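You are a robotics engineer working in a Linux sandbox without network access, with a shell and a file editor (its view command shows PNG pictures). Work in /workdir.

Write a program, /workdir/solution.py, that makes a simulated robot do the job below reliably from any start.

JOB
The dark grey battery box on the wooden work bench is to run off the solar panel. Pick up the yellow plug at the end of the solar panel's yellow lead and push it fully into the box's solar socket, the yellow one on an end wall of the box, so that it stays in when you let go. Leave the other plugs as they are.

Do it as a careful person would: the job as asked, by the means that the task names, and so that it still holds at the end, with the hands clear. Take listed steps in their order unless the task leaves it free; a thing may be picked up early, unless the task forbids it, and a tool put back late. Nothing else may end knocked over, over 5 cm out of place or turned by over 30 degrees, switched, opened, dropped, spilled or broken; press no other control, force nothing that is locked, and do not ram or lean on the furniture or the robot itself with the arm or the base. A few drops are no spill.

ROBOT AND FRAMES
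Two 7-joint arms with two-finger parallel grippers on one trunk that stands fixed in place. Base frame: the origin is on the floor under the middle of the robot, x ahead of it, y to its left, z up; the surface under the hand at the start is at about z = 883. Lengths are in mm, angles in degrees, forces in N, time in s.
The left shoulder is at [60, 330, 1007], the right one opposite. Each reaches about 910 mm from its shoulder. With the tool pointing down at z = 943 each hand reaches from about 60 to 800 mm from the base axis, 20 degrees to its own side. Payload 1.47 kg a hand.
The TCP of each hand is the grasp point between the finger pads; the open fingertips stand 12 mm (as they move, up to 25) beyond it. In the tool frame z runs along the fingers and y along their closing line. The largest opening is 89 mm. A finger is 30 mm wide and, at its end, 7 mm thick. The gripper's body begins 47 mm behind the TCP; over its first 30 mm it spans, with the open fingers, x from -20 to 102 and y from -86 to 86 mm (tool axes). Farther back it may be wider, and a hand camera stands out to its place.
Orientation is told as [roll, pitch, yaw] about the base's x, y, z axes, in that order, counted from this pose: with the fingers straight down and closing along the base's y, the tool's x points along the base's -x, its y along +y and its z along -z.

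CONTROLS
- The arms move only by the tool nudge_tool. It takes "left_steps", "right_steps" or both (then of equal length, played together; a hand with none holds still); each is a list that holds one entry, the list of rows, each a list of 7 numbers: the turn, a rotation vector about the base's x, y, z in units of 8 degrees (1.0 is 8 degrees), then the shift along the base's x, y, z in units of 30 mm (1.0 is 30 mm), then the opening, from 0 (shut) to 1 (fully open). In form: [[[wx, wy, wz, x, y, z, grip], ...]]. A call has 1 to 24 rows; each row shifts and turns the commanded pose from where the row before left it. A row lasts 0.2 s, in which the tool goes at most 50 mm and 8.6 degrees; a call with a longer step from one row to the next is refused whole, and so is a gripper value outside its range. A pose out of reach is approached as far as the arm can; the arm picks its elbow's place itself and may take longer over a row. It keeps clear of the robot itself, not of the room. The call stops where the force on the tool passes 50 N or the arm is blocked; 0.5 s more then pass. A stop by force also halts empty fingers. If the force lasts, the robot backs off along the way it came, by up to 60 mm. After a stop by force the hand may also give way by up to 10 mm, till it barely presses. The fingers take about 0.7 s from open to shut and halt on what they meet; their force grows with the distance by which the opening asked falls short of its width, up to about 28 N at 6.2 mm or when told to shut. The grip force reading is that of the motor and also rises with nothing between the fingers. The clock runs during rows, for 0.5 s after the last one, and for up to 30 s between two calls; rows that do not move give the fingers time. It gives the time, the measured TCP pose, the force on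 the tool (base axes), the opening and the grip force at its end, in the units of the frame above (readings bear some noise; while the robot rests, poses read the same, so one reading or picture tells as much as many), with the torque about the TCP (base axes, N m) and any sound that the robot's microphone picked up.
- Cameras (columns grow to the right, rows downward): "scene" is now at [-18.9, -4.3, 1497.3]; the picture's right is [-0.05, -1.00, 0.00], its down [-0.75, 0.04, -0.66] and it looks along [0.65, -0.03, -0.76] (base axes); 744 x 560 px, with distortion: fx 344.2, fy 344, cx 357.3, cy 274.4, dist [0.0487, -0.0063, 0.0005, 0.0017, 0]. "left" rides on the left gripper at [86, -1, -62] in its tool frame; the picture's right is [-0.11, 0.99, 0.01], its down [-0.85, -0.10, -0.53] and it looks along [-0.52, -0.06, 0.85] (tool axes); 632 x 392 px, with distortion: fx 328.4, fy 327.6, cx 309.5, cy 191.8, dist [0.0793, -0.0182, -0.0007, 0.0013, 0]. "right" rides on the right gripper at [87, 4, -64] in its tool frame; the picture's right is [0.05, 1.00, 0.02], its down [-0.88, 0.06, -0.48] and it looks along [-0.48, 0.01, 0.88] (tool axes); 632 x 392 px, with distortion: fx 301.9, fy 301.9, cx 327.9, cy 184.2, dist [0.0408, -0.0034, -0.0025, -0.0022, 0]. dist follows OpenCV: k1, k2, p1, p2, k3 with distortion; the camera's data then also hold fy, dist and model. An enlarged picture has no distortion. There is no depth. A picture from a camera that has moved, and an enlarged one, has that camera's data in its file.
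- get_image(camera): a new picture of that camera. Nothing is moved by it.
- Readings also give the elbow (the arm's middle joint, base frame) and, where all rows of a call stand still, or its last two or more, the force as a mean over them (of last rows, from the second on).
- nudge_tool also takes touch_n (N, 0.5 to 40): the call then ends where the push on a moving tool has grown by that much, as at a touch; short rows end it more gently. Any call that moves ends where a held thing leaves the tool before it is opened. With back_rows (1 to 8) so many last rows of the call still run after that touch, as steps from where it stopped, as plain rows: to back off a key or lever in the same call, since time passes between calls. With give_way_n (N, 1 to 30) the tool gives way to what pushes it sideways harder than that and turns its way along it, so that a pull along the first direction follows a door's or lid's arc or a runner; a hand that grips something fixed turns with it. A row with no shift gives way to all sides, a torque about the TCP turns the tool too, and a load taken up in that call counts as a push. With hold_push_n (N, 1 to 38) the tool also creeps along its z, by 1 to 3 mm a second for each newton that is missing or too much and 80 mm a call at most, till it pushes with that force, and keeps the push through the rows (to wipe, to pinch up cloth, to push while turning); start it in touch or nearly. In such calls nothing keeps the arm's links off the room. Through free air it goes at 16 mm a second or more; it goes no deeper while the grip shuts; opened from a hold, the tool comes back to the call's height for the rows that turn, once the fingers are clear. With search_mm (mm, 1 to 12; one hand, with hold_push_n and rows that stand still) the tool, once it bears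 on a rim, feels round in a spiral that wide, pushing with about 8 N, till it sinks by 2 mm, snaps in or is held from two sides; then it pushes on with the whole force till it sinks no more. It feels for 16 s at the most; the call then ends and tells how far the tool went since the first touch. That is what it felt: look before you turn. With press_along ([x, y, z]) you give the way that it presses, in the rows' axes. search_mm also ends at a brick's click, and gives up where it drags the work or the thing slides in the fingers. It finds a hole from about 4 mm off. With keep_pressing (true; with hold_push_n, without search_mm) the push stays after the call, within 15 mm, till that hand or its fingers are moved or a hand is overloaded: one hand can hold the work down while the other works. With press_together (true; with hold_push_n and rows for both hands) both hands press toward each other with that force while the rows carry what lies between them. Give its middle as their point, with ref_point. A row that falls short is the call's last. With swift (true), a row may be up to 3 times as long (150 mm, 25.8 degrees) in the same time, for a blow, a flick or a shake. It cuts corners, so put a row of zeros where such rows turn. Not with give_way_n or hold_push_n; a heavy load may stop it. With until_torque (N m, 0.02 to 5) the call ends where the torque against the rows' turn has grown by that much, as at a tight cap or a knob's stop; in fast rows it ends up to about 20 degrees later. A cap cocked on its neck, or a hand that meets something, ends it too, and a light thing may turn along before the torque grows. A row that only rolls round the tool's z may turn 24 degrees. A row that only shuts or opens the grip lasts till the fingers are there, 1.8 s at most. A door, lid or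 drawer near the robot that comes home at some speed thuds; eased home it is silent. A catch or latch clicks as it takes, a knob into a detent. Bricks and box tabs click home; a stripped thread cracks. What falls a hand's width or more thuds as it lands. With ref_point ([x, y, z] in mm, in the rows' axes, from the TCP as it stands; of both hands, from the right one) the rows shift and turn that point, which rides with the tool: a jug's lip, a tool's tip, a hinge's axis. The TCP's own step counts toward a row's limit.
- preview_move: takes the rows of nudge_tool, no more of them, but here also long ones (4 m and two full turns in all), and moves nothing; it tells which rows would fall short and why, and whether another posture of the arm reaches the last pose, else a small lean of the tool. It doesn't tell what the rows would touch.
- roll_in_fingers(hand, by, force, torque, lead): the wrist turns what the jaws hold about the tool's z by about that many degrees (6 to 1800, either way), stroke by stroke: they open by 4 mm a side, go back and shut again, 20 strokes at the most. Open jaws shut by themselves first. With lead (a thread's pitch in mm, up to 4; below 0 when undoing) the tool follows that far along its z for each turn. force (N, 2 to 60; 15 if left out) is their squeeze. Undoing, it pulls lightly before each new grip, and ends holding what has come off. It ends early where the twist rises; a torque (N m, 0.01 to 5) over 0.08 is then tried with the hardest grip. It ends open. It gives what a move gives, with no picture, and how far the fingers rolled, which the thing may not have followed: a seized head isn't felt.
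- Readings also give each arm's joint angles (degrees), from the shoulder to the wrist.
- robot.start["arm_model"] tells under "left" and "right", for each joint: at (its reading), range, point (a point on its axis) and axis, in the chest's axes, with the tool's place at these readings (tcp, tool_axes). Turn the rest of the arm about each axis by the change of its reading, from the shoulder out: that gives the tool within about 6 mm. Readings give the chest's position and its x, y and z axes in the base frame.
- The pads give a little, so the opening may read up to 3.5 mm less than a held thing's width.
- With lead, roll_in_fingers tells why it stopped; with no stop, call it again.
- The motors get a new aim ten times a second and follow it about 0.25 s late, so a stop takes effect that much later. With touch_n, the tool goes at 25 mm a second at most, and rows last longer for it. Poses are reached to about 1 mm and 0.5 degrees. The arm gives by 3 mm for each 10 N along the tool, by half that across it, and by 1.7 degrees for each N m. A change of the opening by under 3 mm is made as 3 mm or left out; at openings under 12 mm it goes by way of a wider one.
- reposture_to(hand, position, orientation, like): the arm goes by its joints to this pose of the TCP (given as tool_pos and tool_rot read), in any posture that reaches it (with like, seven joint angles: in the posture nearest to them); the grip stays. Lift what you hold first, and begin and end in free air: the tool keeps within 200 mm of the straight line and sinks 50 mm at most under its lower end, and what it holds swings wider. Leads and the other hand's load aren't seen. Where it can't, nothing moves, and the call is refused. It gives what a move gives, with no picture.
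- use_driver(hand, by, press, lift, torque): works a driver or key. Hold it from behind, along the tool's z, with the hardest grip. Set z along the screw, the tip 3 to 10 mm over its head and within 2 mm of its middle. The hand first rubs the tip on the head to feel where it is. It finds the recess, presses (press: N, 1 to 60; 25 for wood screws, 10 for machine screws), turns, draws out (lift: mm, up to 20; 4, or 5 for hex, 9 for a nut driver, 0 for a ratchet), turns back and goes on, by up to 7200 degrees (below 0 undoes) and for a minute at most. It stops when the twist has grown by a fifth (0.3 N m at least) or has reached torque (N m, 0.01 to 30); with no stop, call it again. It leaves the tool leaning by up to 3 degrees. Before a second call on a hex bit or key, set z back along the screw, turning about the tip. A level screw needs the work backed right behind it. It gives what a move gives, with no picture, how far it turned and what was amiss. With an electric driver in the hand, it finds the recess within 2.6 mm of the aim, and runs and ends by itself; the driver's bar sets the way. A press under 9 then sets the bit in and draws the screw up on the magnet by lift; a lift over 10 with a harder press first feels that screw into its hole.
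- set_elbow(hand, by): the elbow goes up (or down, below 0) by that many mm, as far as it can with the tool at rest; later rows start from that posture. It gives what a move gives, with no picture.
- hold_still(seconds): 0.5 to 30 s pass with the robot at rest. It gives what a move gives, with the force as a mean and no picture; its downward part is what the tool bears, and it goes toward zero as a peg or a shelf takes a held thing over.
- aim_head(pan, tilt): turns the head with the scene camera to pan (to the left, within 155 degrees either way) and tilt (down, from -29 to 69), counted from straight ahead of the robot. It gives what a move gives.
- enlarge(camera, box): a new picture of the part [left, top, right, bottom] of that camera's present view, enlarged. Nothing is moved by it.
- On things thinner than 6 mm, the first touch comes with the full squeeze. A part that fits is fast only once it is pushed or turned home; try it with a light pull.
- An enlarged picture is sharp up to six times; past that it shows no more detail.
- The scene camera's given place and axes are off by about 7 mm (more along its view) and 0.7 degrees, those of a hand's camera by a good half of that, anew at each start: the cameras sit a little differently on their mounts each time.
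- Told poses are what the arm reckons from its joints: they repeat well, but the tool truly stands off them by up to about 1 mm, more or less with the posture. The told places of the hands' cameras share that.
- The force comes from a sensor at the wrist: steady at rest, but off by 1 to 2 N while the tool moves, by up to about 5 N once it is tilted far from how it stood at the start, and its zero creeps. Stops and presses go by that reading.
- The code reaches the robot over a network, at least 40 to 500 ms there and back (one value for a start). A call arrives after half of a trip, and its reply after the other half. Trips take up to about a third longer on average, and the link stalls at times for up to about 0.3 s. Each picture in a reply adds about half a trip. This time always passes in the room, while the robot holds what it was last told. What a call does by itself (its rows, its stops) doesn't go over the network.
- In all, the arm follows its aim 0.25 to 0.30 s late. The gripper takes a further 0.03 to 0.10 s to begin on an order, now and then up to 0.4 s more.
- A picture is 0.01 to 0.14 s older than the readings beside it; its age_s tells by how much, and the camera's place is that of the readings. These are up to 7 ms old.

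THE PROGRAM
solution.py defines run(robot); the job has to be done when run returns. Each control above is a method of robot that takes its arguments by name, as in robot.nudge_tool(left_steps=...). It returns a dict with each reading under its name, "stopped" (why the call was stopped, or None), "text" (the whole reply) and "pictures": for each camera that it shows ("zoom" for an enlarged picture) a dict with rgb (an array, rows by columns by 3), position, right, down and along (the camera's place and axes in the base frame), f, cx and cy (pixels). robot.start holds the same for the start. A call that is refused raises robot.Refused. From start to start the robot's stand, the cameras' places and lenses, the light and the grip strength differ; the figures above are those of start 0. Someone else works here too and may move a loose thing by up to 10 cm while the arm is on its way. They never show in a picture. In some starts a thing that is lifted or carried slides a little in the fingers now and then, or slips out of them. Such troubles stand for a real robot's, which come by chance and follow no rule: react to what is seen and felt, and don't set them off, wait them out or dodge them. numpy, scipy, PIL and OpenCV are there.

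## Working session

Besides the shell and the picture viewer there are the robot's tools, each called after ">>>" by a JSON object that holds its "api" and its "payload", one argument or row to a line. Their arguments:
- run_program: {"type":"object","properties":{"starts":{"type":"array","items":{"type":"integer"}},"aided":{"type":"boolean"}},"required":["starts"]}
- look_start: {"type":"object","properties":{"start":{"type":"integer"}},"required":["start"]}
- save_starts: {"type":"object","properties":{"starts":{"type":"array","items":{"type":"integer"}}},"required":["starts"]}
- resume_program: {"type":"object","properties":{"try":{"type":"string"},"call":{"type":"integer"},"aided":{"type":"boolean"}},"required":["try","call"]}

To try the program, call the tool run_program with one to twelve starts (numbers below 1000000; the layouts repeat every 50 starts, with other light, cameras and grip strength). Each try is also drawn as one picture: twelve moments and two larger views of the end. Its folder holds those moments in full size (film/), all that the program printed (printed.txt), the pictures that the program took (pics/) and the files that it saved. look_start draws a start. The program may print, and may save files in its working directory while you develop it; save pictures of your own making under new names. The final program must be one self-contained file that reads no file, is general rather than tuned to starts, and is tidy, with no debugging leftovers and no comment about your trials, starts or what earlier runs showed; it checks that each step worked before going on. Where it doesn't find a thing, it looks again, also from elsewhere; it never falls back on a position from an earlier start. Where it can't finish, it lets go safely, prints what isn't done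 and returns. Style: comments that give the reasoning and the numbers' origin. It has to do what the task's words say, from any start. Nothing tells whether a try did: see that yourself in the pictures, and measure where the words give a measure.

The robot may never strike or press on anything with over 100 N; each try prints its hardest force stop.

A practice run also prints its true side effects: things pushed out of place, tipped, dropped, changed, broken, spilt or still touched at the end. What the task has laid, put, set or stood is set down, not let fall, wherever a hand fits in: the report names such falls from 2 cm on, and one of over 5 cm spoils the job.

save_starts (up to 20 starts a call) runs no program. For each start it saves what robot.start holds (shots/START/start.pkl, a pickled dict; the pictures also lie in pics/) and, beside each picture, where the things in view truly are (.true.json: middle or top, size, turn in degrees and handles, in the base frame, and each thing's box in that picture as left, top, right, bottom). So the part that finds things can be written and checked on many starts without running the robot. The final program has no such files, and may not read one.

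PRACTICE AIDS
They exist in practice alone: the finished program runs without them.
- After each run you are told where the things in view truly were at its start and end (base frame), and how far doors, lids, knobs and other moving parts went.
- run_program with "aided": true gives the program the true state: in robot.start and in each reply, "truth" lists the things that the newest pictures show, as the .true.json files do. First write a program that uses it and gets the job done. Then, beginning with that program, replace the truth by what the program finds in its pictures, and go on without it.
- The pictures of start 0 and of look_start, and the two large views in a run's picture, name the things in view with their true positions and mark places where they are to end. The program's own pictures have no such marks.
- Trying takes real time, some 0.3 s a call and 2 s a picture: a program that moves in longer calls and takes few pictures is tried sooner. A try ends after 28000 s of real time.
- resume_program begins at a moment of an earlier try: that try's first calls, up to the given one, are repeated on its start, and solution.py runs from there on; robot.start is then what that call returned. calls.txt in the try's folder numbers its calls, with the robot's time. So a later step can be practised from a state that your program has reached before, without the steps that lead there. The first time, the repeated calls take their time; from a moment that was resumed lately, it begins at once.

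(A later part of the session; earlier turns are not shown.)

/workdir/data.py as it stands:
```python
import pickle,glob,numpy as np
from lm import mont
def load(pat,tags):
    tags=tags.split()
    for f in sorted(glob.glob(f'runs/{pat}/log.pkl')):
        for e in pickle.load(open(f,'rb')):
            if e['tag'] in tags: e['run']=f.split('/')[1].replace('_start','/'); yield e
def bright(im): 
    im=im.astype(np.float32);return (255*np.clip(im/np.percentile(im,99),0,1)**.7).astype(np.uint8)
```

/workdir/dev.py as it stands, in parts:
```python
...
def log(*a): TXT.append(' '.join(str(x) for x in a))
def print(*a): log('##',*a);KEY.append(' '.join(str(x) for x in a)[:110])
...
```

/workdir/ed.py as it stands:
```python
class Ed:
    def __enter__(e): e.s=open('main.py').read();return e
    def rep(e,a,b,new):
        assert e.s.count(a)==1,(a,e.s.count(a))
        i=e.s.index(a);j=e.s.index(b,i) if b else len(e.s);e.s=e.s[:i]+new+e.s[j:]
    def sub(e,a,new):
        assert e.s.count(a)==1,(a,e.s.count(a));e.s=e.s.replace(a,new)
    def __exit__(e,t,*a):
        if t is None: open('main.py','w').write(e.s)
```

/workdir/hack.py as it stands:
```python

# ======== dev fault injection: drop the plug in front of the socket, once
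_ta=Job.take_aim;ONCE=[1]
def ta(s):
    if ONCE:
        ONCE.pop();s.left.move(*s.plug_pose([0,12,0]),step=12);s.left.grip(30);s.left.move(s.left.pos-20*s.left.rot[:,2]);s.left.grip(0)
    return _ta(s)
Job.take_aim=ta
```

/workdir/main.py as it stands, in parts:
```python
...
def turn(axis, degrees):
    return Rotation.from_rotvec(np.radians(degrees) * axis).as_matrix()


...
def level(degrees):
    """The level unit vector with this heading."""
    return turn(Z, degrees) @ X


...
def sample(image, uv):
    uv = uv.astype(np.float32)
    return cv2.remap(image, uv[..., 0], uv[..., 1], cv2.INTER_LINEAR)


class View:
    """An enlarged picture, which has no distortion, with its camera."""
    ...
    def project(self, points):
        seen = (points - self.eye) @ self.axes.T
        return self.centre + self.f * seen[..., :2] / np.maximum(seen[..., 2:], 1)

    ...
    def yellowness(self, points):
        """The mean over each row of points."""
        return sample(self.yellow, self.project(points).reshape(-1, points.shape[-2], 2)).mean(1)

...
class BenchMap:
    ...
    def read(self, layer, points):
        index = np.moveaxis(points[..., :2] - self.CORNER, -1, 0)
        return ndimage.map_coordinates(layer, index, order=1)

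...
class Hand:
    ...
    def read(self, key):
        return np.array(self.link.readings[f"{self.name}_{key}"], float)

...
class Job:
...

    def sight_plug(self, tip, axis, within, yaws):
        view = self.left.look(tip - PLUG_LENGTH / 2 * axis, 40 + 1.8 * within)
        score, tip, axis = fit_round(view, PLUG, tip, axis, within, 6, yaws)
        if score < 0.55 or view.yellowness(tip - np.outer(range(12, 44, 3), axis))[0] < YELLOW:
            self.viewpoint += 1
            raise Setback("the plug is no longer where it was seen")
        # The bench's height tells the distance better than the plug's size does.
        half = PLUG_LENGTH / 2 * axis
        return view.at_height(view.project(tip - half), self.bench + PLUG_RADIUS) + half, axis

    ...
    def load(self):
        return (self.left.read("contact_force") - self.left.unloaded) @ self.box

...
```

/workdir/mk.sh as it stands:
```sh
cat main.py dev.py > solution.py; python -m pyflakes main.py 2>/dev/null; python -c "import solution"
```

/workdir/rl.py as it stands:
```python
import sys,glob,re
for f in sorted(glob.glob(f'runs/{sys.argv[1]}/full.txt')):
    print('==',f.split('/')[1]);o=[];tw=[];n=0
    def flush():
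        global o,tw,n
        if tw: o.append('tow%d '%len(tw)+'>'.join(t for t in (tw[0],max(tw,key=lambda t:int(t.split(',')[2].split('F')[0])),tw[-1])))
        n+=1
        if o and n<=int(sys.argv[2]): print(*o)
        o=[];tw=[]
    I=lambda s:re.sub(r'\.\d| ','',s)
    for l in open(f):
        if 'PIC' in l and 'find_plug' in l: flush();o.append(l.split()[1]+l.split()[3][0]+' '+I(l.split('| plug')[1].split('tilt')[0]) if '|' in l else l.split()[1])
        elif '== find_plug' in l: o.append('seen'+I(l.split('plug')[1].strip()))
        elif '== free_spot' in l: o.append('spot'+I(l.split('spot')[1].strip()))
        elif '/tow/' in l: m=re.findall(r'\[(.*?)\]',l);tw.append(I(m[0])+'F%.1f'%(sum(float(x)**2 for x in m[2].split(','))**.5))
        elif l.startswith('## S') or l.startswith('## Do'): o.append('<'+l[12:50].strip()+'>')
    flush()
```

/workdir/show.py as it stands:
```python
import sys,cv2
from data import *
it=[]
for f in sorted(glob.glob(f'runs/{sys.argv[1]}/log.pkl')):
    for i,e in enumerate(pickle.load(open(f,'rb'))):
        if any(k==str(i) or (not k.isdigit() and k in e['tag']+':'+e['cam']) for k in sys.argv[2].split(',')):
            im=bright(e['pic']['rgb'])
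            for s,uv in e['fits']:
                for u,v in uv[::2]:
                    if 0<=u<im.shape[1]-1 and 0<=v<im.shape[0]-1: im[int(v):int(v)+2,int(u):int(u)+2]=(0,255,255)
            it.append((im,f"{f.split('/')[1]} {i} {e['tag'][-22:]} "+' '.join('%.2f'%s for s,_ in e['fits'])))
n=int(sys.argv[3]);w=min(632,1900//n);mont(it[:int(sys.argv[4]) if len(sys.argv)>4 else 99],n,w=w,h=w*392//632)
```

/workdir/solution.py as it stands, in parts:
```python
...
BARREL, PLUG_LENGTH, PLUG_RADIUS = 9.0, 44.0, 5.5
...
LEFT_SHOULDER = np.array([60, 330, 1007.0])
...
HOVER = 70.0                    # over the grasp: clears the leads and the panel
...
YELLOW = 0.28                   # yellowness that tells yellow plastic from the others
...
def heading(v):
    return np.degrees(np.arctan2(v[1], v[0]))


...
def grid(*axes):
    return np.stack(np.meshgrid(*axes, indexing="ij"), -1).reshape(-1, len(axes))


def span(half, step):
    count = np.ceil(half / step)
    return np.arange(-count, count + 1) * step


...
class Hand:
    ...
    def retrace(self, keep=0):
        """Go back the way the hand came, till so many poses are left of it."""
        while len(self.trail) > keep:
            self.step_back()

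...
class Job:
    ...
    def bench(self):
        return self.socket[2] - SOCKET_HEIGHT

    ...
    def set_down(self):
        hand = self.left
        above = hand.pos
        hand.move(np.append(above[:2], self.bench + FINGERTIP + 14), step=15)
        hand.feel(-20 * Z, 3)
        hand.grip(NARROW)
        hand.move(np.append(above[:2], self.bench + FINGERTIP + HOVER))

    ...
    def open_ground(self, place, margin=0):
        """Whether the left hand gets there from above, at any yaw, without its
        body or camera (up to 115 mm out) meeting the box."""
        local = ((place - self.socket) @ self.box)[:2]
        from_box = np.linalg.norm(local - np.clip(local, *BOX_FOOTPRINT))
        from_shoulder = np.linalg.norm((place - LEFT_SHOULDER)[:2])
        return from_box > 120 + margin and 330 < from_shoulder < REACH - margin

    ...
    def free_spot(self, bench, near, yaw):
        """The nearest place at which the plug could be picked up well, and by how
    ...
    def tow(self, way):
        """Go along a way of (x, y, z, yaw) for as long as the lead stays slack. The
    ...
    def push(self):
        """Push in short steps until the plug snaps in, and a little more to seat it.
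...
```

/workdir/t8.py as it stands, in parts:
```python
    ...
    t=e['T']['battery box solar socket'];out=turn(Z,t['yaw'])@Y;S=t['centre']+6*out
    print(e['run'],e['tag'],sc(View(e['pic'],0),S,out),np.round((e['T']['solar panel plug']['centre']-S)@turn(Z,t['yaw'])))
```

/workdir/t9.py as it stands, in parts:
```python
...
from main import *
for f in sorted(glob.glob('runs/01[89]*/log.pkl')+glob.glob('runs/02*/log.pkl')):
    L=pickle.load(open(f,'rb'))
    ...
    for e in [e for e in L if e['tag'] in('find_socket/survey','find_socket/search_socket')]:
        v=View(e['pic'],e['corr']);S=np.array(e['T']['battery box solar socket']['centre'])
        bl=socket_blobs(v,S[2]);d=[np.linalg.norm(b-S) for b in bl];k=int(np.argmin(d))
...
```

View /workdir/pics/a.png

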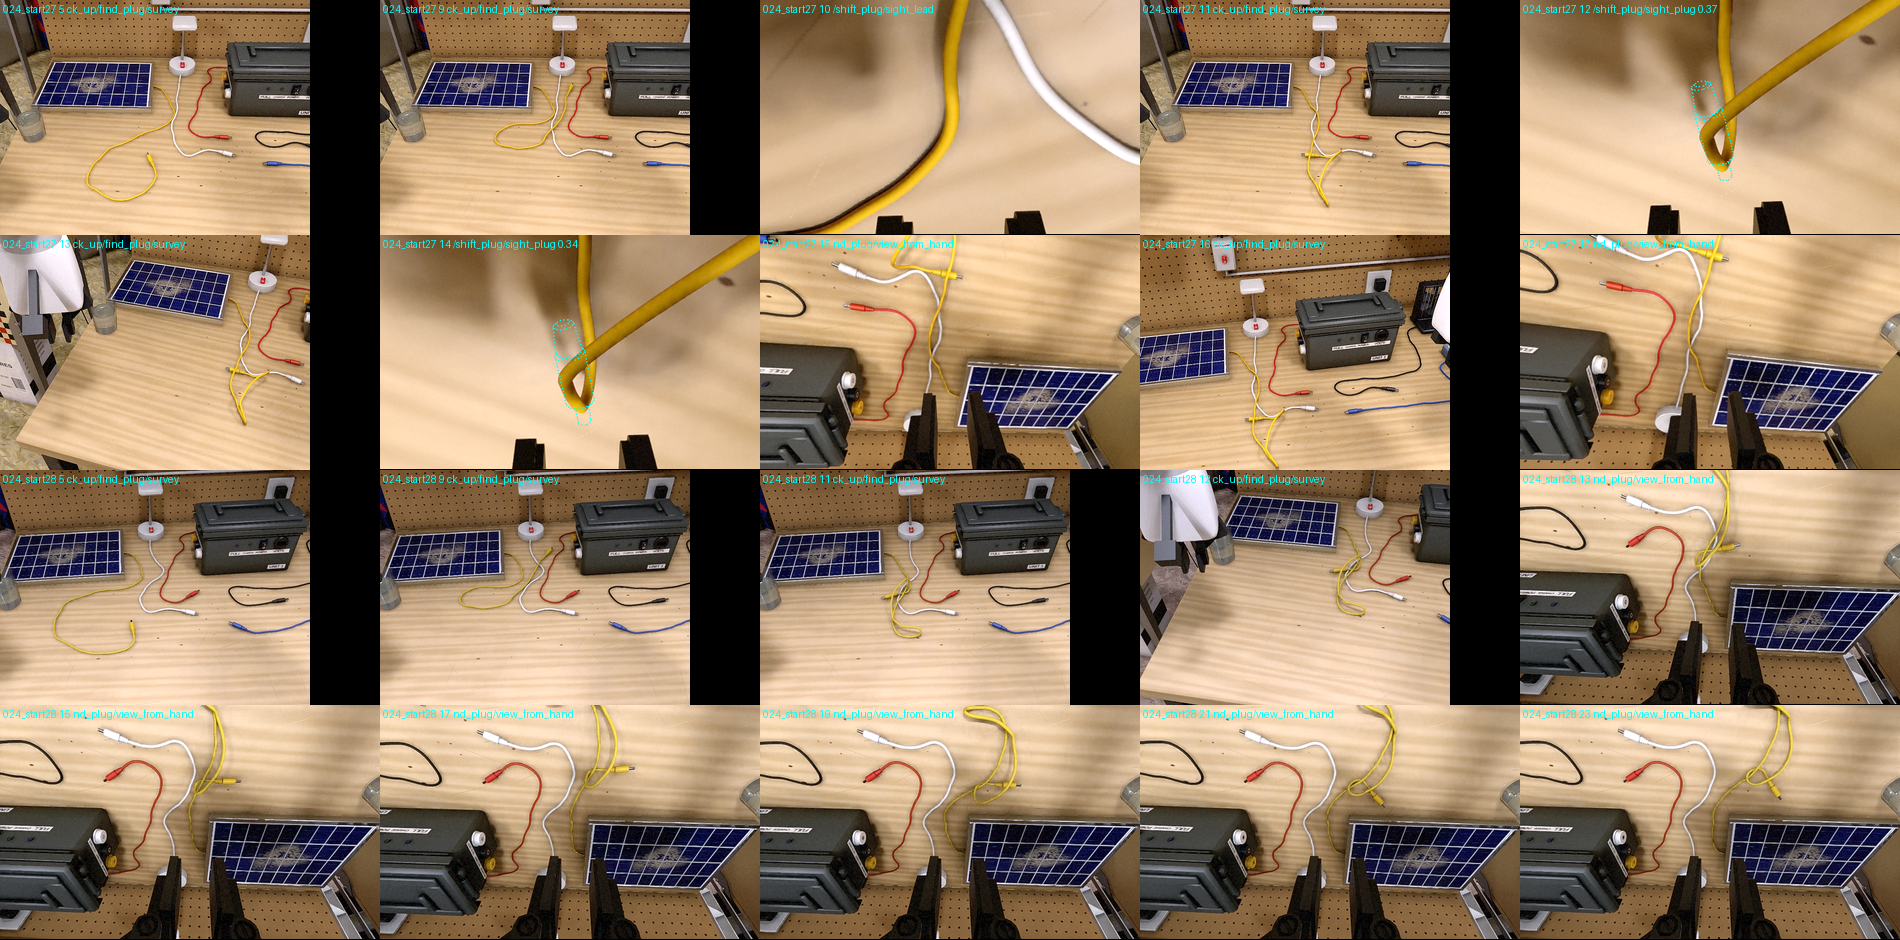

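```bash
cd /workdir && grep -B1 -A1 -E "PIC.*hold_box" runs/024_start28/full.txt | cut -c1-150 | grep -v '^--' | sed 's/| plug.*//' | head -24; python show.py '024_start28' hold_box 4 8
```

```text
26 hold_box/travel/move r 49.1 [753.9, -98.9, 1146.2] [37.6, 27.1, -110.9] F [1.1, -2.2, -0.9] o 0.0 22.5 q [17, 20, 3, 80, -14, 34, -31]  
   PIC 8 hold_box/sight_socket right 
     fit 1.25 [815.3, -89.2, 946.6] moved [-0.5, 0.6, -1.7] yaw -0.1 0.9s
208 hold_box/travel/move r 384.9 [752.4, -97.9, 1146.4] [37.4, 26.7, -110.3] F [1.2, -1.9, -0.8] o 0.0 22.9 q [17, 20, 2, 80, -13, 34, -32]  
   PIC 26 hold_box/sight_socket right 
     fit 1.20 [815.3, -88.5, 947.9] moved [0.1, 0.8, -0.3] yaw 0.3 0.7s
   PIC 27 hold_box/search_socket right 
   PIC 28 hold_box/search_socket/sight_socket right 
     fit 1.18 [814.7, -88.4, 948.1] moved [5.7, -3.7, -0.2] yaw 0.3 0.8s
499 hold_box/travel/move r 943.8 [753.8, -100.0, 1147.0] [37.8, 27.0, -110.4] F [1.5, -1.9, -0.4] o 0.0 22.0 q [18, 20, 1, 81, -13, 34, -32]  
   PIC 57 hold_box/sight_socket right 
     fit 1.15 [814.6, -88.2, 948.8] moved [-1.1, 1.5, 0.4] yaw 0.1 0.8s
   PIC 58 hold_box/search_socket right 
   PIC 59 hold_box/search_socket/sight_socket right 
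     fit 1.17 [814.6, -88.3, 948.7] moved [4.2, -3.8, 0.3] yaw 0.1 0.8s
683 hold_box/travel/move r 1302.1 [753.5, -99.5, 1148.1] [37.5, 26.6, -110.8] F [1.0, -1.9, -0.5] o 0.0 23.0 q [19, 20, 0, 80, -12, 35, -32]  
   PIC 83 hold_box/sight_socket right 
     fit 1.18 [814.9, -89.2, 948.0] moved [-0.7, 0.6, -0.8] yaw 0.2 0.8s
   PIC 84 hold_box/search_socket right 
   PIC 85 hold_box/search_socket/sight_socket right 
     fit 1.18 [814.6, -88.5, 948.6] moved [6.6, -3.1, -0.2] yaw 0.1 0.8s
```

View /workdir/pics/a.png

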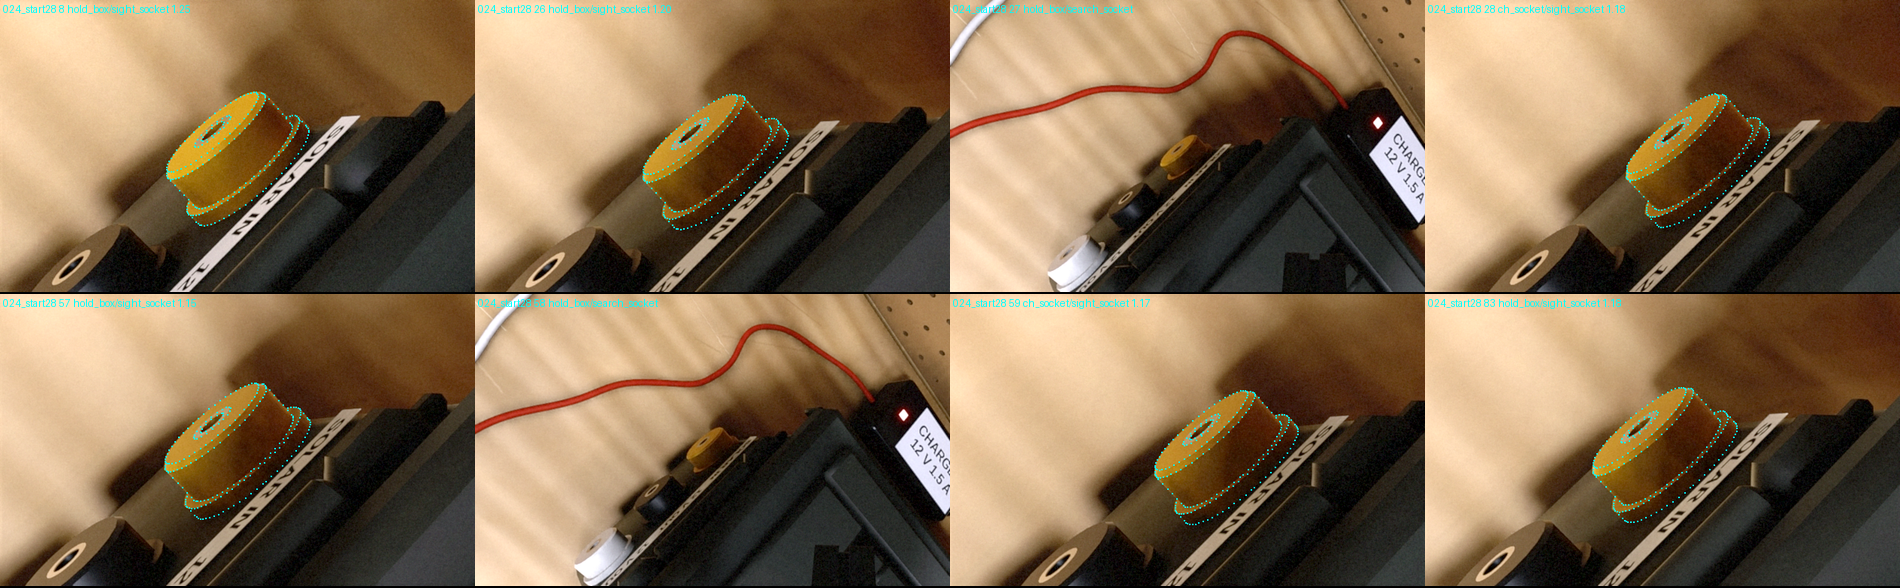

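```bash
cd /workdir && cat > t10.py <<'E'
import pickle,glob,numpy as np,re
from main import *
View._edges=lambda s,x:None
rows=[];prow=[]
for f in sorted(glob.glob('runs/01[89]*/log.pkl')+glob.glob('runs/02*/log.pkl')):
    L=pickle.load(open(f,'rb'));txt=open(f.replace('log.pkl','full.txt')).read().split('\n')
    for i,e in enumerate(L):
        if not ('sight_socket' in e['tag'] or 'sight_plug' in e['tag']) or not e['fits'] or e['fits'][0][0]<0.7: continue
        k=[j for j,l in enumerate(txt) if l.startswith(f'   PIC {i} ')][0]
        face=np.array(eval(re.search(r'\[.*?\]',txt[k+1]).group()))
        v=View(e['pic'],e['corr']);name=f.split('/')[1].replace('_start',':')+'/%d'%i+e['cam'][0]
        if 'sight_plug' in e['tag']:
            ax=level(e['T']['solar panel plug']['yaw']+90)
            prow.append((v.yellowness(face - np.outer(range(12, 44, 3), ax))[0],name));continue
        B=turn(Z,e['T']['battery box solar socket']['yaw']);out=B[:,1]
        ring=np.array([turn(out,a)@(8*Z) for a in range(0,360,30)])
        r=[v.yellowness(face - np.outer([3, 5, 7], out) + 8 * Z)[0],v.yellowness(face+ring)[0]]
        for d in (-36,-72):
            uv=v.project(face+d*B[:,0]+ring);ok=(uv>0).all(1)&(uv<v.rgb.shape[1::-1]).all(1)
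            r.append(v.yellowness((face+d*B[:,0]+ring)[ok])[0] if ok.sum()>3 else np.nan)
        rows.append((r,name))
R=np.array([r for r,_ in rows]);print(len(R))
for c,n in enumerate(('flank','face','black','white')):
    o=np.argsort(R[:,c] if c<2 else -R[:,c]);print(n,[(rows[k][1],round(R[k,c],2)) for k in o[:9]],np.nanmedian(R[:,c]))
print(sorted((round(float(a),2),b) for a,b in prow if not b.startswith('020:19'))[:10])
E
python t10.py | sed 's/np.float64//g;s/np.float32//g'
```

```text
108
flank [('024:28/28r', (0.21)), ('024:28/83r', (0.23)), ('024:28/26r', (0.23)), ('024:28/59r', (0.24)), ('024:28/85r', (0.26)), ('024:28/57r', (0.27)), ('023:22/24r', (0.41)), ('024:28/8r', (0.42)), ('019:2/11r', (0.43))] 0.6177590489387512
face [('019:2/11r', (0.4)), ('021:20/10r', (0.44)), ('018:0/9r', (0.44)), ('021:20/14r', (0.44)), ('022:29/8r', (0.45)), ('020:7/9r', (0.45)), ('021:21/10r', (0.45)), ('022:24/8r', (0.45)), ('023:22/18r', (0.46))] 0.5640914738178253
black [('020:10/9r', (0.45)), ('022:23/8r', (0.44)), ('023:17/20r', (0.42)), ('024:22/8r', (0.4)), ('024:22/18r', (0.4)), ('024:22/12r', (0.4)), ('021:11/8r', (0.4)), ('022:17/8r', (0.39)), ('019:8/9r', (0.39))] 0.3022138178348541
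white [('022:28/5l', (0.0)), ('022:22/4l', (nan)), ('023:17/8r', (nan)), ('023:17/4l', (nan)), ('022:29/8r', (nan)), ('022:29/4l', (nan)), ('022:27/8r', (nan)), ('022:27/4l', (nan)), ('022:26/8r', (nan))] 0.0030953187961131334
[(0.12, '023:22/56l'), (0.13, '024:28/79l'), (0.18, '024:28/22l'), (0.18, '024:28/39l'), (0.19, '024:28/37l'), (0.24, '024:28/35l'), (0.26, '024:28/24l'), (0.26, '024:28/81l'), (0.27, '023:22/61l'), (0.34, '024:22/17l')]
```

```bash
cd /workdir && sed -i 's/ring=np.array(\[turn(out,a)@(8\*Z) for a in range(0,360,30)\])/ring=grid(span(6, 3), [-1, -4], span(6, 3))@B.T/; s/for d in (-36,-72)/for d in (-38,-76)/' t10.py && python t10.py | sed 's/np.float64//g;s/np.float32//g' | sed -n 3,5p
```

```text
face [('024:28/28r', (0.4)), ('024:28/59r', (0.4)), ('024:28/26r', (0.41)), ('024:28/83r', (0.42)), ('024:28/85r', (0.42)), ('024:28/57r', (0.42)), ('019:8/4l', (0.43)), ('018:0/4l', (0.44)), ('022:24/8r', (0.46))] 0.5561683475971222
black [('021:25/10r', (0.3)), ('020:19/4l', (0.29)), ('022:17/4l', (0.27)), ('023:17/4l', (0.26)), ('021:19/4l', (0.26)), ('020:6/4l', (0.25)), ('022:23/8r', (0.23)), ('022:23/4l', (0.23)), ('020:10/4l', (0.23))] 0.1528940051794052
white [('022:28/5l', (0.0)), ('022:22/4l', (nan)), ('023:17/8r', (nan)), ('023:17/4l', (nan)), ('022:29/8r', (nan)), ('022:29/4l', (nan)), ('022:27/8r', (nan)), ('022:27/4l', (nan)), ('022:26/8r', (nan))] 0.002639542333781719
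```

```bash
cd /workdir && python - <<'E'
from ed import Ed
with Ed() as e:
    e.sub("""        if score > 0.6 and view.yellowness(face - np.outer([3, 5, 7], axis) + 8 * Z)[0] > YELLOW:
""","""        core = face + grid(span(6, 3), [-1, -4], span(6, 3)) @ [np.cross(axis, Z), axis, Z]
        if score > 0.6 and view.yellowness(core)[0] > YELLOW:
""")
    e.sub("""self.CORNER, 20, self.SIZE).astype(int)
        scores[:, sx - 20:sx + 20, sy - 20:sy + 12] = 0""","""self.CORNER, 35, self.SIZE).astype(int)
        scores[:, sx - 35:sx + 35, sy - 25:sy + 12] = 0""")
    e.rep("    def free_spot(", "    def tow(", '''    def free_spot(self, bench, near, yaw, by_body):
        """The nearest place with room for the plug, and how far to turn it. Held by
        its body, it is turned to suit the wrist. Held by its lead, it is to point at
        the box: then the rest of the lead comes down beyond it and not across it."""
        room = ndimage.distance_transform_edt(bench.clutter < 0.5)
        spots = []
        for offset in grid(span(300, 15), span(300, 15), [0]):
            place = near + offset
            if not self.open_ground(place, margin=70):
                continue
            # Keep out from under the right arm, but no farther off than that needs.
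            astray = max(abs((place - self.socket) @ self.out - 190) - 40, 0)
            for way in (heading(place - LEFT_SHOULDER) + np.array([45, 70, 95, 120]) if by_body
                        else [heading(-self.out)]):
                swing = np.clip((way - yaw + 180) % 360 - 180, -150, 150)
                patch = place + grid(span(28, 4), span(20, 4), [0]) @ turn(Z, way).T
                # A mm less room round the patch weighs as much as 20 mm more way.
                cost = (np.linalg.norm(offset) + abs(swing) - 20 * min(bench.read(room, patch).min(), 25)
                        + 500 * bench.read(bench.yellow, patch).mean() + 5 * astray)
                spots.append((cost, place, swing))
        return min(spots, key=lambda spot: spot[0])[1:]

''')
    e.sub("self.free_spot(bench, place, heading(along))","self.free_spot(bench, place, heading(along), by_body)")
    e.sub("for most in (40, 150))","for most in (40, 130))")
E
sh mk.sh; cat hack.py >> solution.py
```

```text
(no output)
```

>>> {"api": "run_program", "payload": {
  "starts": [28,27,3],
  "aided": true
}}

```text
start 28: the program ran to its end; ended at 603 s after 362 calls; force stops 0; side effects: none; picture: runs/025_start28/film.png
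truly, at the start (base frame, mm): solar panel plug middle [528.0, 68.0, 886.0], turned -79.0 degrees; battery box solar socket middle [815.0, -94.0, 948.0], turned 6.0 degrees; solar panel lead middle [607.0, 148.0, 883.0]; work light plug middle [579.0, -71.0, 886.0], turned 163.0 degrees; modem plug middle [534.0, -183.0, 886.0], turned -32.0 degrees
truly, at the end (base frame, mm): solar panel plug middle [813.0, -74.0, 948.0], turned -174.0 degrees; battery box solar socket middle [815.0, -94.0, 948.0], turned 6.0 degrees; solar panel lead middle [697.0, 62.0, 904.0]; work light plug middle [579.0, -71.0, 886.0], turned 164.0 degrees; work light lead middle [704.0, 28.0, 883.0]; red charger plug middle [646.0, -84.0, 886.0], turned -142.0 degrees; red charger lead middle [794.0, -52.0, 883.0]; modem plug middle [534.0, -183.0, 886.0], turned -32.0 degrees; battery box middle [791.0, -237.0, 953.0], turned -84.0 degrees; battery box switch middle [730.0, -268.0, 983.0], turned to -13.0 degrees (shut -13.0, open 13.0); battery box lid middle [792.0, -233.0, 1038.0], turned to -0.0 degrees (shut 0.0, open 112.0); battery box handle middle [814.0, -230.0, 1051.0], turned to -0.0 degrees (shut 0.0, open 90.0); work light switch middle [922.0, 32.0, 908.0], turned to -13.0 degrees (shut -13.0, open 13.0); work light middle [937.0, 34.0, 970.0], turned -84.0 degrees; fan plug middle [622.0, -306.0, 886.0], turned -167.0 degrees; solar panel middle [810.0, 282.0, 889.0], turned -84.0 degrees
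truly, parts that move: battery box switch turns from -13 (shut) to 13 (open) degrees: -13 at the start, -13 to -13 on the way, -13 at the end; work light switch turns from -13 (shut) to 13 (open) degrees: -13 at the start, -13 to -13 on the way, -13 at the end; test lamp switch turns from -13 (shut) to 13 (open) degrees: -13 at the start, -13 to -13 on the way, -13 at the end; battery box lid turns from 0 (shut) to 112 (open) degrees: -0 at the start, -0 to -0 on the way, -0 at the end; battery box handle turns from 0 (shut) to 90 (open) degrees: -0 at the start, -0 to -0 on the way, -0 at the end
Laying the plug where it can be picked up.
Laying the plug where it can be picked up.
Laying the plug where it can be picked up.
Laying the plug where it can be picked up.
Setback: the plug does not come to lie free.
Laying the plug where it can be picked up.
Laying the plug where it can be picked up.
Setback: the fingers did not get a proper hold.
Laying the plug where it can be picked up.
Setback: the fingers did not get a proper hold.
Laying the plug where it can be picked up.
gap -0.1
gap -0.1
Done: the yellow plug is home in the solar socket.

start 27: the program ran to its end; ended at 1016 s after 620 calls; force stops 0; side effects: none; picture: runs/025_start27/film.png
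truly, at the start (base frame, mm): solar panel plug middle [526.0, 29.0, 888.0], turned -69.0 degrees; battery box solar socket middle [781.0, -176.0, 950.0], turned -1.0 degrees; modem plug middle [516.0, -263.0, 888.0], turned -1.0 degrees; work light plug middle [548.0, -158.0, 888.0], turned 160.0 degrees; red charger plug middle [604.0, -157.0, 888.0], turned 175.0 degrees; solar panel lead middle [576.0, 61.0, 885.0]; fan plug middle [570.0, -381.0, 888.0], turned 155.0 degrees; battery box switch middle [674.0, -339.0, 985.0], turned to -13.0 degrees (shut -13.0, open 13.0); water glass middle [609.0, 334.0, 932.0], turned -96.0 degrees; battery box lid middle [741.0, -311.0, 1040.0], turned to -0.0 degrees (shut 0.0, open 112.0)
truly, at the end (base frame, mm): solar panel plug middle [506.0, 154.0, 891.0], turned 26.0 degrees; battery box solar socket middle [781.0, -176.0, 950.0], turned -1.0 degrees; water glass middle [609.0, 334.0, 932.0], turned -96.0 degrees; modem plug middle [516.0, -263.0, 888.0], turned -1.0 degrees; fan plug middle [570.0, -381.0, 888.0], turned 155.0 degrees; battery box switch middle [674.0, -339.0, 985.0], turned to -13.0 degrees (shut -13.0, open 13.0); work light plug middle [548.0, -158.0, 888.0], turned 160.0 degrees; solar panel lead middle [592.0, 60.0, 889.0]; modem lead middle [533.0, -542.0, 885.0]; battery box lid middle [741.0, -311.0, 1040.0], turned to -0.0 degrees (shut 0.0, open 112.0); red charger plug middle [604.0, -157.0, 888.0], turned 175.0 degrees
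truly, parts that move: battery box switch turns from -13 (shut) to 13 (open) degrees: -13 at the start, -13 to -13 on the way, -13 at the end; battery box lid turns from 0 (shut) to 112 (open) degrees: -0 at the start, -0 to -0 on the way, -0 at the end; battery box handle turns from 0 (shut) to 90 (open) degrees: -0 at the start, -0 to -0 on the way, -0 at the end; work light switch turns from -13 (shut) to 13 (open) degrees: -13 at the start, -13 to -13 on the way, -13 at the end; test lamp switch turns from -13 (shut) to 13 (open) degrees: -13 at the start, -13 to -13 on the way, -13 at the end; test lamp head turns from 0 (shut) to 75 (open) degrees: -0 at the start, -0 to -0 on the way, -0 at the end
Setback: neither the plug nor its lead can be got at.
Laying the plug where it can be picked up.
Setback: the plug is no longer where it was seen.
Laying the plug where it can be picked up.
Setback: neither the plug nor its lead can be got at.
Laying the plug where it can be picked up.
Setback: the plug is no longer where it was seen.
Laying the plug where it can be picked up.
Setback: the plug is no longer where it was seen.
Laying the plug where it can be picked up.
Setback: neither the plug nor its lead can be got at.
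Laying the plug where it can be picked up.
Setback: the plug is no longer where it was seen.
Not done: the yellow plug is not in the solar socket.

start 3: the program ran to its end; ended at 501 s after 298 calls; force stops 0; side effects: solar panel plug was not pressed home; picture: runs/025_start3/film.png
truly, at the start (base frame, mm): solar panel plug middle [559.0, -63.0, 890.0], turned -87.0 degrees; battery box solar socket middle [730.0, -239.0, 952.0], turned -6.0 degrees; solar panel lead middle [572.0, 20.0, 887.0]; modem plug middle [424.0, -310.0, 890.0], turned -5.0 degrees; work light plug middle [456.0, -148.0, 890.0], turned 141.0 degrees; water glass middle [634.0, 280.0, 934.0], turned -68.0 degrees; battery box switch middle [610.0, -392.0, 987.0], turned to -13.0 degrees (shut -13.0, open 13.0); battery box lid middle [678.0, -371.0, 1042.0], turned to -0.0 degrees (shut 0.0, open 112.0); red charger plug middle [584.0, -230.0, 890.0], turned -141.0 degrees; battery box handle middle [700.0, -372.0, 1055.0], turned to -0.0 degrees (shut 0.0, open 90.0)
truly, at the end (base frame, mm): solar panel plug middle [481.0, -23.0, 890.0], turned -55.0 degrees; battery box solar socket middle [730.0, -239.0, 952.0], turned -6.0 degrees; modem plug middle [424.0, -310.0, 890.0], turned -5.0 degrees; battery box switch middle [610.0, -392.0, 987.0], turned to -13.0 degrees (shut -13.0, open 13.0); fan plug middle [503.0, -432.0, 890.0], turned 165.0 degrees; water glass middle [634.0, 280.0, 934.0], turned -68.0 degrees; work light plug middle [454.0, -148.0, 890.0], turned 144.0 degrees; battery box lid middle [678.0, -371.0, 1042.0], turned to -0.0 degrees (shut 0.0, open 112.0); battery box handle middle [701.0, -372.0, 1055.0], turned to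 -0.0 degrees (shut 0.0, open 90.0); red charger plug middle [584.0, -230.0, 890.0], turned -141.0 degrees; fan lead middle [587.0, -449.0, 887.0]; modem lead middle [463.0, -584.0, 887.0]; battery box latch middle [663.0, -513.0, 1005.0], turned to -0.0 degrees (shut 0.0, open 80.0); solar panel lead middle [576.0, 18.0, 895.0]; battery box middle [676.0, -374.0, 957.0], turned -96.0 degrees
truly, parts that move: battery box switch turns from -13 (shut) to 13 (open) degrees: -13 at the start, -13 to -13 on the way, -13 at the end; battery box lid turns from 0 (shut) to 112 (open) degrees: -0 at the start, -0 to -0 on the way, -0 at the end; battery box handle turns from 0 (shut) to 90 (open) degrees: -0 at the start, -0 to -0 on the way, -0 at the end; battery box latch turns from 0 (shut) to 80 (open) degrees: -0 at the start, -0 to -0 on the way, -0 at the end; work light switch turns from -13 (shut) to 13 (open) degrees: -13 at the start, -13 to -13 on the way, -13 at the end; test lamp switch turns from -13 (shut) to 13 (open) degrees: -13 at the start, -13 to -13 on the way, -13 at the end; test lamp head turns from 0 (shut) to 75 (open) degrees: -0 at the start, -0 to -0 on the way, -0 at the end
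Setback: the plug is no longer where it was seen.
Laying the plug where it can be picked up.
Setback: neither the plug nor its lead can be got at.
Laying the plug where it can be picked up.
Setback: the plug is no longer where it was seen.
Laying the plug where it can be picked up.
Setback: neither the plug nor its lead can be got at.
Laying the plug where it can be picked up.
Setback: the plug is no longer where it was seen.
Laying the plug where it can be picked up.
Setback: the plug is no longer where it was seen.
Laying the plug where it can be picked up.
Setback: neither the plug nor its lead can be got at.
Not done: the yellow plug is not in the solar socket.
```

```bash
cd /workdir && python rl.py '025*' 10; python show.py '025*' find_plug 6 18
```

```text
== 025_start27
5s [526,29,888]hd21 seen([525,34,887],22) <the plug has slipped out.>
9s [811,-90,888]hd-20 seen([816,-92,887],-15) spot([530,27,887],-67) tow33 590,-1,927F0.4>540,37,1166F0.5>532,135,922F0.3
11s [500,33,888]hd-23 seen([498,37,887],-22) spot([516,6,887],32) tow5 501,34,922F0.5>501,34,922F0.5>518,6,922F0.4
13s [518,6,888]hd-21 seen([517,9,887],-22) spot([550,38,887],36) tow5 518,7,922F0.5>518,7,922F0.5>552,39,922F0.3
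15s [552,35,888]hd10 seen([552,40,887],0) spot([451,35,887],-100) tow12 512,31,925F0.6>502,35,961F0.7>453,77,921F0.4
17s [452,36,888]hd-86 seen([446,40,887],-82) spot([417,-7,887],84) <the fingers did not get a proper hold.>
19s [452,35,888]hd-84 seen([447,39,887],-82) spot([449,12,887],88) tow7 453,24,922F0.7>453,24,922F0.7>461,12,921F0.3
21s [441,11,888]hd-60 seen([437,15,887],-60) spot([394,-2,887],60) tow6 442,12,922F0.7>442,12,922F0.7>395,-1,921F0.8
23s [391,-3,888]hd-71 seen([387,1,887],-67) spot([418,-1,887],69) tow6 392,-3,922F0.5>392,-3,922F0.5>419,-0,921F0.6
== 025_start28
5s [528,68,886]hd11 seen([526,72,886],7) <the plug has slipped out.>
9s [832,-28,886]hd-35 seen([834,-32,886],-30) spot([564,111,886],-54) tow31 625,84,925F0.4>587,110,1160F0.3>554,219,921F0.5
11s [549,104,886]hd-8 seen([547,106,886],-7) spot([520,76,886],23) tow5 551,103,920F0.5>521,76,921F0.5>521,76,921F0.5
13s [520,76,886]hd-23 seen([516,78,886],-22) spot([504,47,886],35) tow5 522,74,920F0.4>522,74,920F0.4>506,47,920F0.5
15s [506,48,886]hd-32 seen([500,48,886],-30) spot([458,32,886],38) tow6 507,45,920F0.5>484,39,921F0.3>460,31,920F0.2
17s [457,29,886]hd-52 seen([449,30,886],-52) spot([481,58,886],64) <the plug does not come to lie free.> tow6 458,26,920F0.5>476,50,921F0.3>482,59,921F0.3
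19s [481,57,886]hd-30 seen([476,58,886],-30) spot([449,27,886],37) tow5 483,55,920F0.4>461,36,921F0.5>451,26,921F0.4
21s [450,26,886]hd-43 seen([443,27,886],-37) spot([475,56,886],49) tow6 451,24,921F0.2>451,24,921F0.2>477,56,920F0.5
23s [475,55,886]hd-13 seen([470,57,886],-15) <the fingers did not get a proper hold.>
== 025_start3
5s [559,-63,890]hd3 seen([564,-60,889],0) spot([527,-15,889],8) <the fingers did not get a proper hold.>
7s [559,-63,890]hd3 seen([564,-60,889],0) spot([515,-6,889],-60) tow14 499,-51,929F0.3>499,-51,988F0.4>521,60,923F0.2
9s [526,-13,890]hd-45 seen([529,-13,889],-45) spot([471,-15,889],50) tow6 527,-13,924F0.6>527,-13,924F0.6>473,-15,923F0.5
11s [474,-19,890]hd-9 seen([478,-16,889],-7) <the plug has slipped out.>
15s [762,-178,890]hd-31 seen([768,-180,889],-30) spot([502,-5,889],-63) tow33 577,-64,926F0.2>524,-9,1153F0.6>512,102,923F0.4
17s [481,-23,890]hd35 seen([456,-38,889],-150) spot([424,-10,889],-133) <the plug is no longer where it was see>
19s [481,-23,890]hd35 seen([457,-37,889],-150) spot([425,-9,889],-132) <the plug is no longer where it was see>
21l [481,-23,890]hd35 seen([485,-23,889],30) <neither the plug nor its lead can be g>
22s [481,-23,890]hd35 seen([455,-39,889],-150) spot([453,4,889],-129) <the plug is no longer where it was see>
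```

View /workdir/pics/a.png

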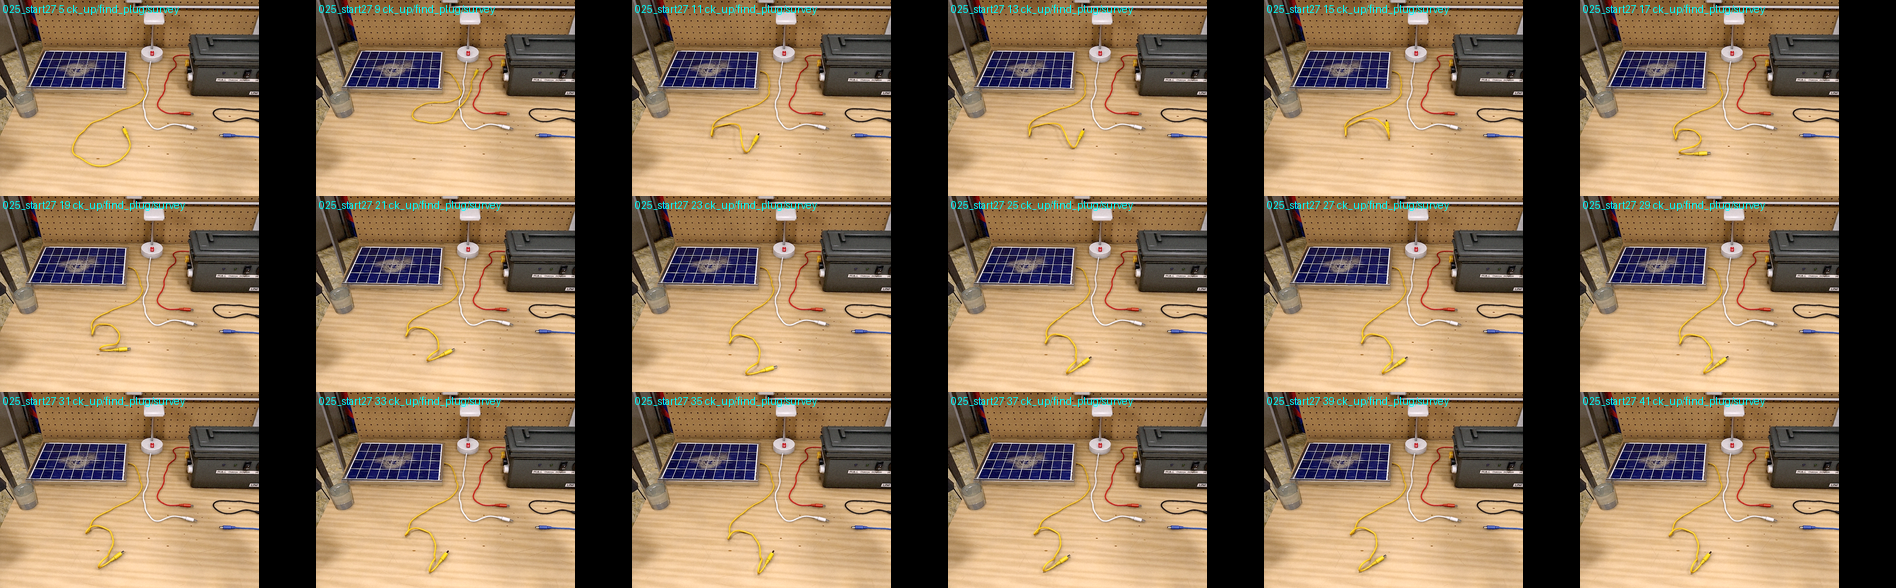

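```bash
cd /workdir && python - <<'E'
from ed import Ed
with Ed() as e:
    e.rep("    def free_spot(", "    def tow(", '''    def free_spot(self, bench, middle, length):
        """Where to take a hold that lies this length behind the tip, so that the
        plug has room round it, and the heading that the plug then has."""
        room = ndimage.distance_transform_edt(bench.clutter < 0.5)
        ticks = np.arange(0, bench.SIZE, 15)
        spots = []
        for place in grid(ticks + bench.CORNER[0], ticks + bench.CORNER[1], [bench.z]):
            if not self.open_ground(place, margin=40):
                continue
            # Keep out from under the right arm, but no farther off than that needs.
            astray = max(abs((place - self.socket) @ self.out - 210) - 50, 0)
            if length < PLUG_LENGTH:
                # A turn to suit the wrist only lasts if the lead is drawn round after it.
                ways, draw = heading(place - LEFT_SHOULDER) + np.array([65, 90, 115]), 50
            else:
                ways, draw = [heading(middle - place)], -50     # on its lead it just trails
            for way in ways:
                target = place - (length - PLUG_LENGTH / 2) * level(way)
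                patch = place + grid(span(28, 4), span(20, 4), [0]) @ turn(Z, way).T
                # In mm of way; a mm less room round the patch weighs as much as 20.
                cost = (np.linalg.norm(place - middle - draw * level(way)) + 5 * astray
                        - 20 * min(bench.read(room, patch).min(), 25)
                        + 500 * bench.read(bench.yellow, patch).mean())
                spots.append((not self.open_ground(target), cost, target, way))
        return min(spots, key=lambda spot: spot[:2])[2:]

''')
    e.sub("""        spot, swing = self.free_spot(bench, place, heading(along), by_body)
""","""        target, way = self.free_spot(bench, tip - PLUG_LENGTH / 2 * axis, length)
        swing = np.clip((way - heading(along) + 180) % 360 - 180, -150, 150)
""")
    e.rep("        # A lead can't push.", "        self.set_down()\n        hand.retrace()", '''        # High enough for what trails behind to ride over the other leads.
        height = down + np.clip(0.5 * length, 15, HOVER)
        self.tow(np.array([[*place[:2], down, yaw], [*place[:2], height, yaw],
                           [*target[:2], height, yaw + swing]]))
''')
E
sh mk.sh; cat hack.py >> solution.py
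```

```text
(no output)
```

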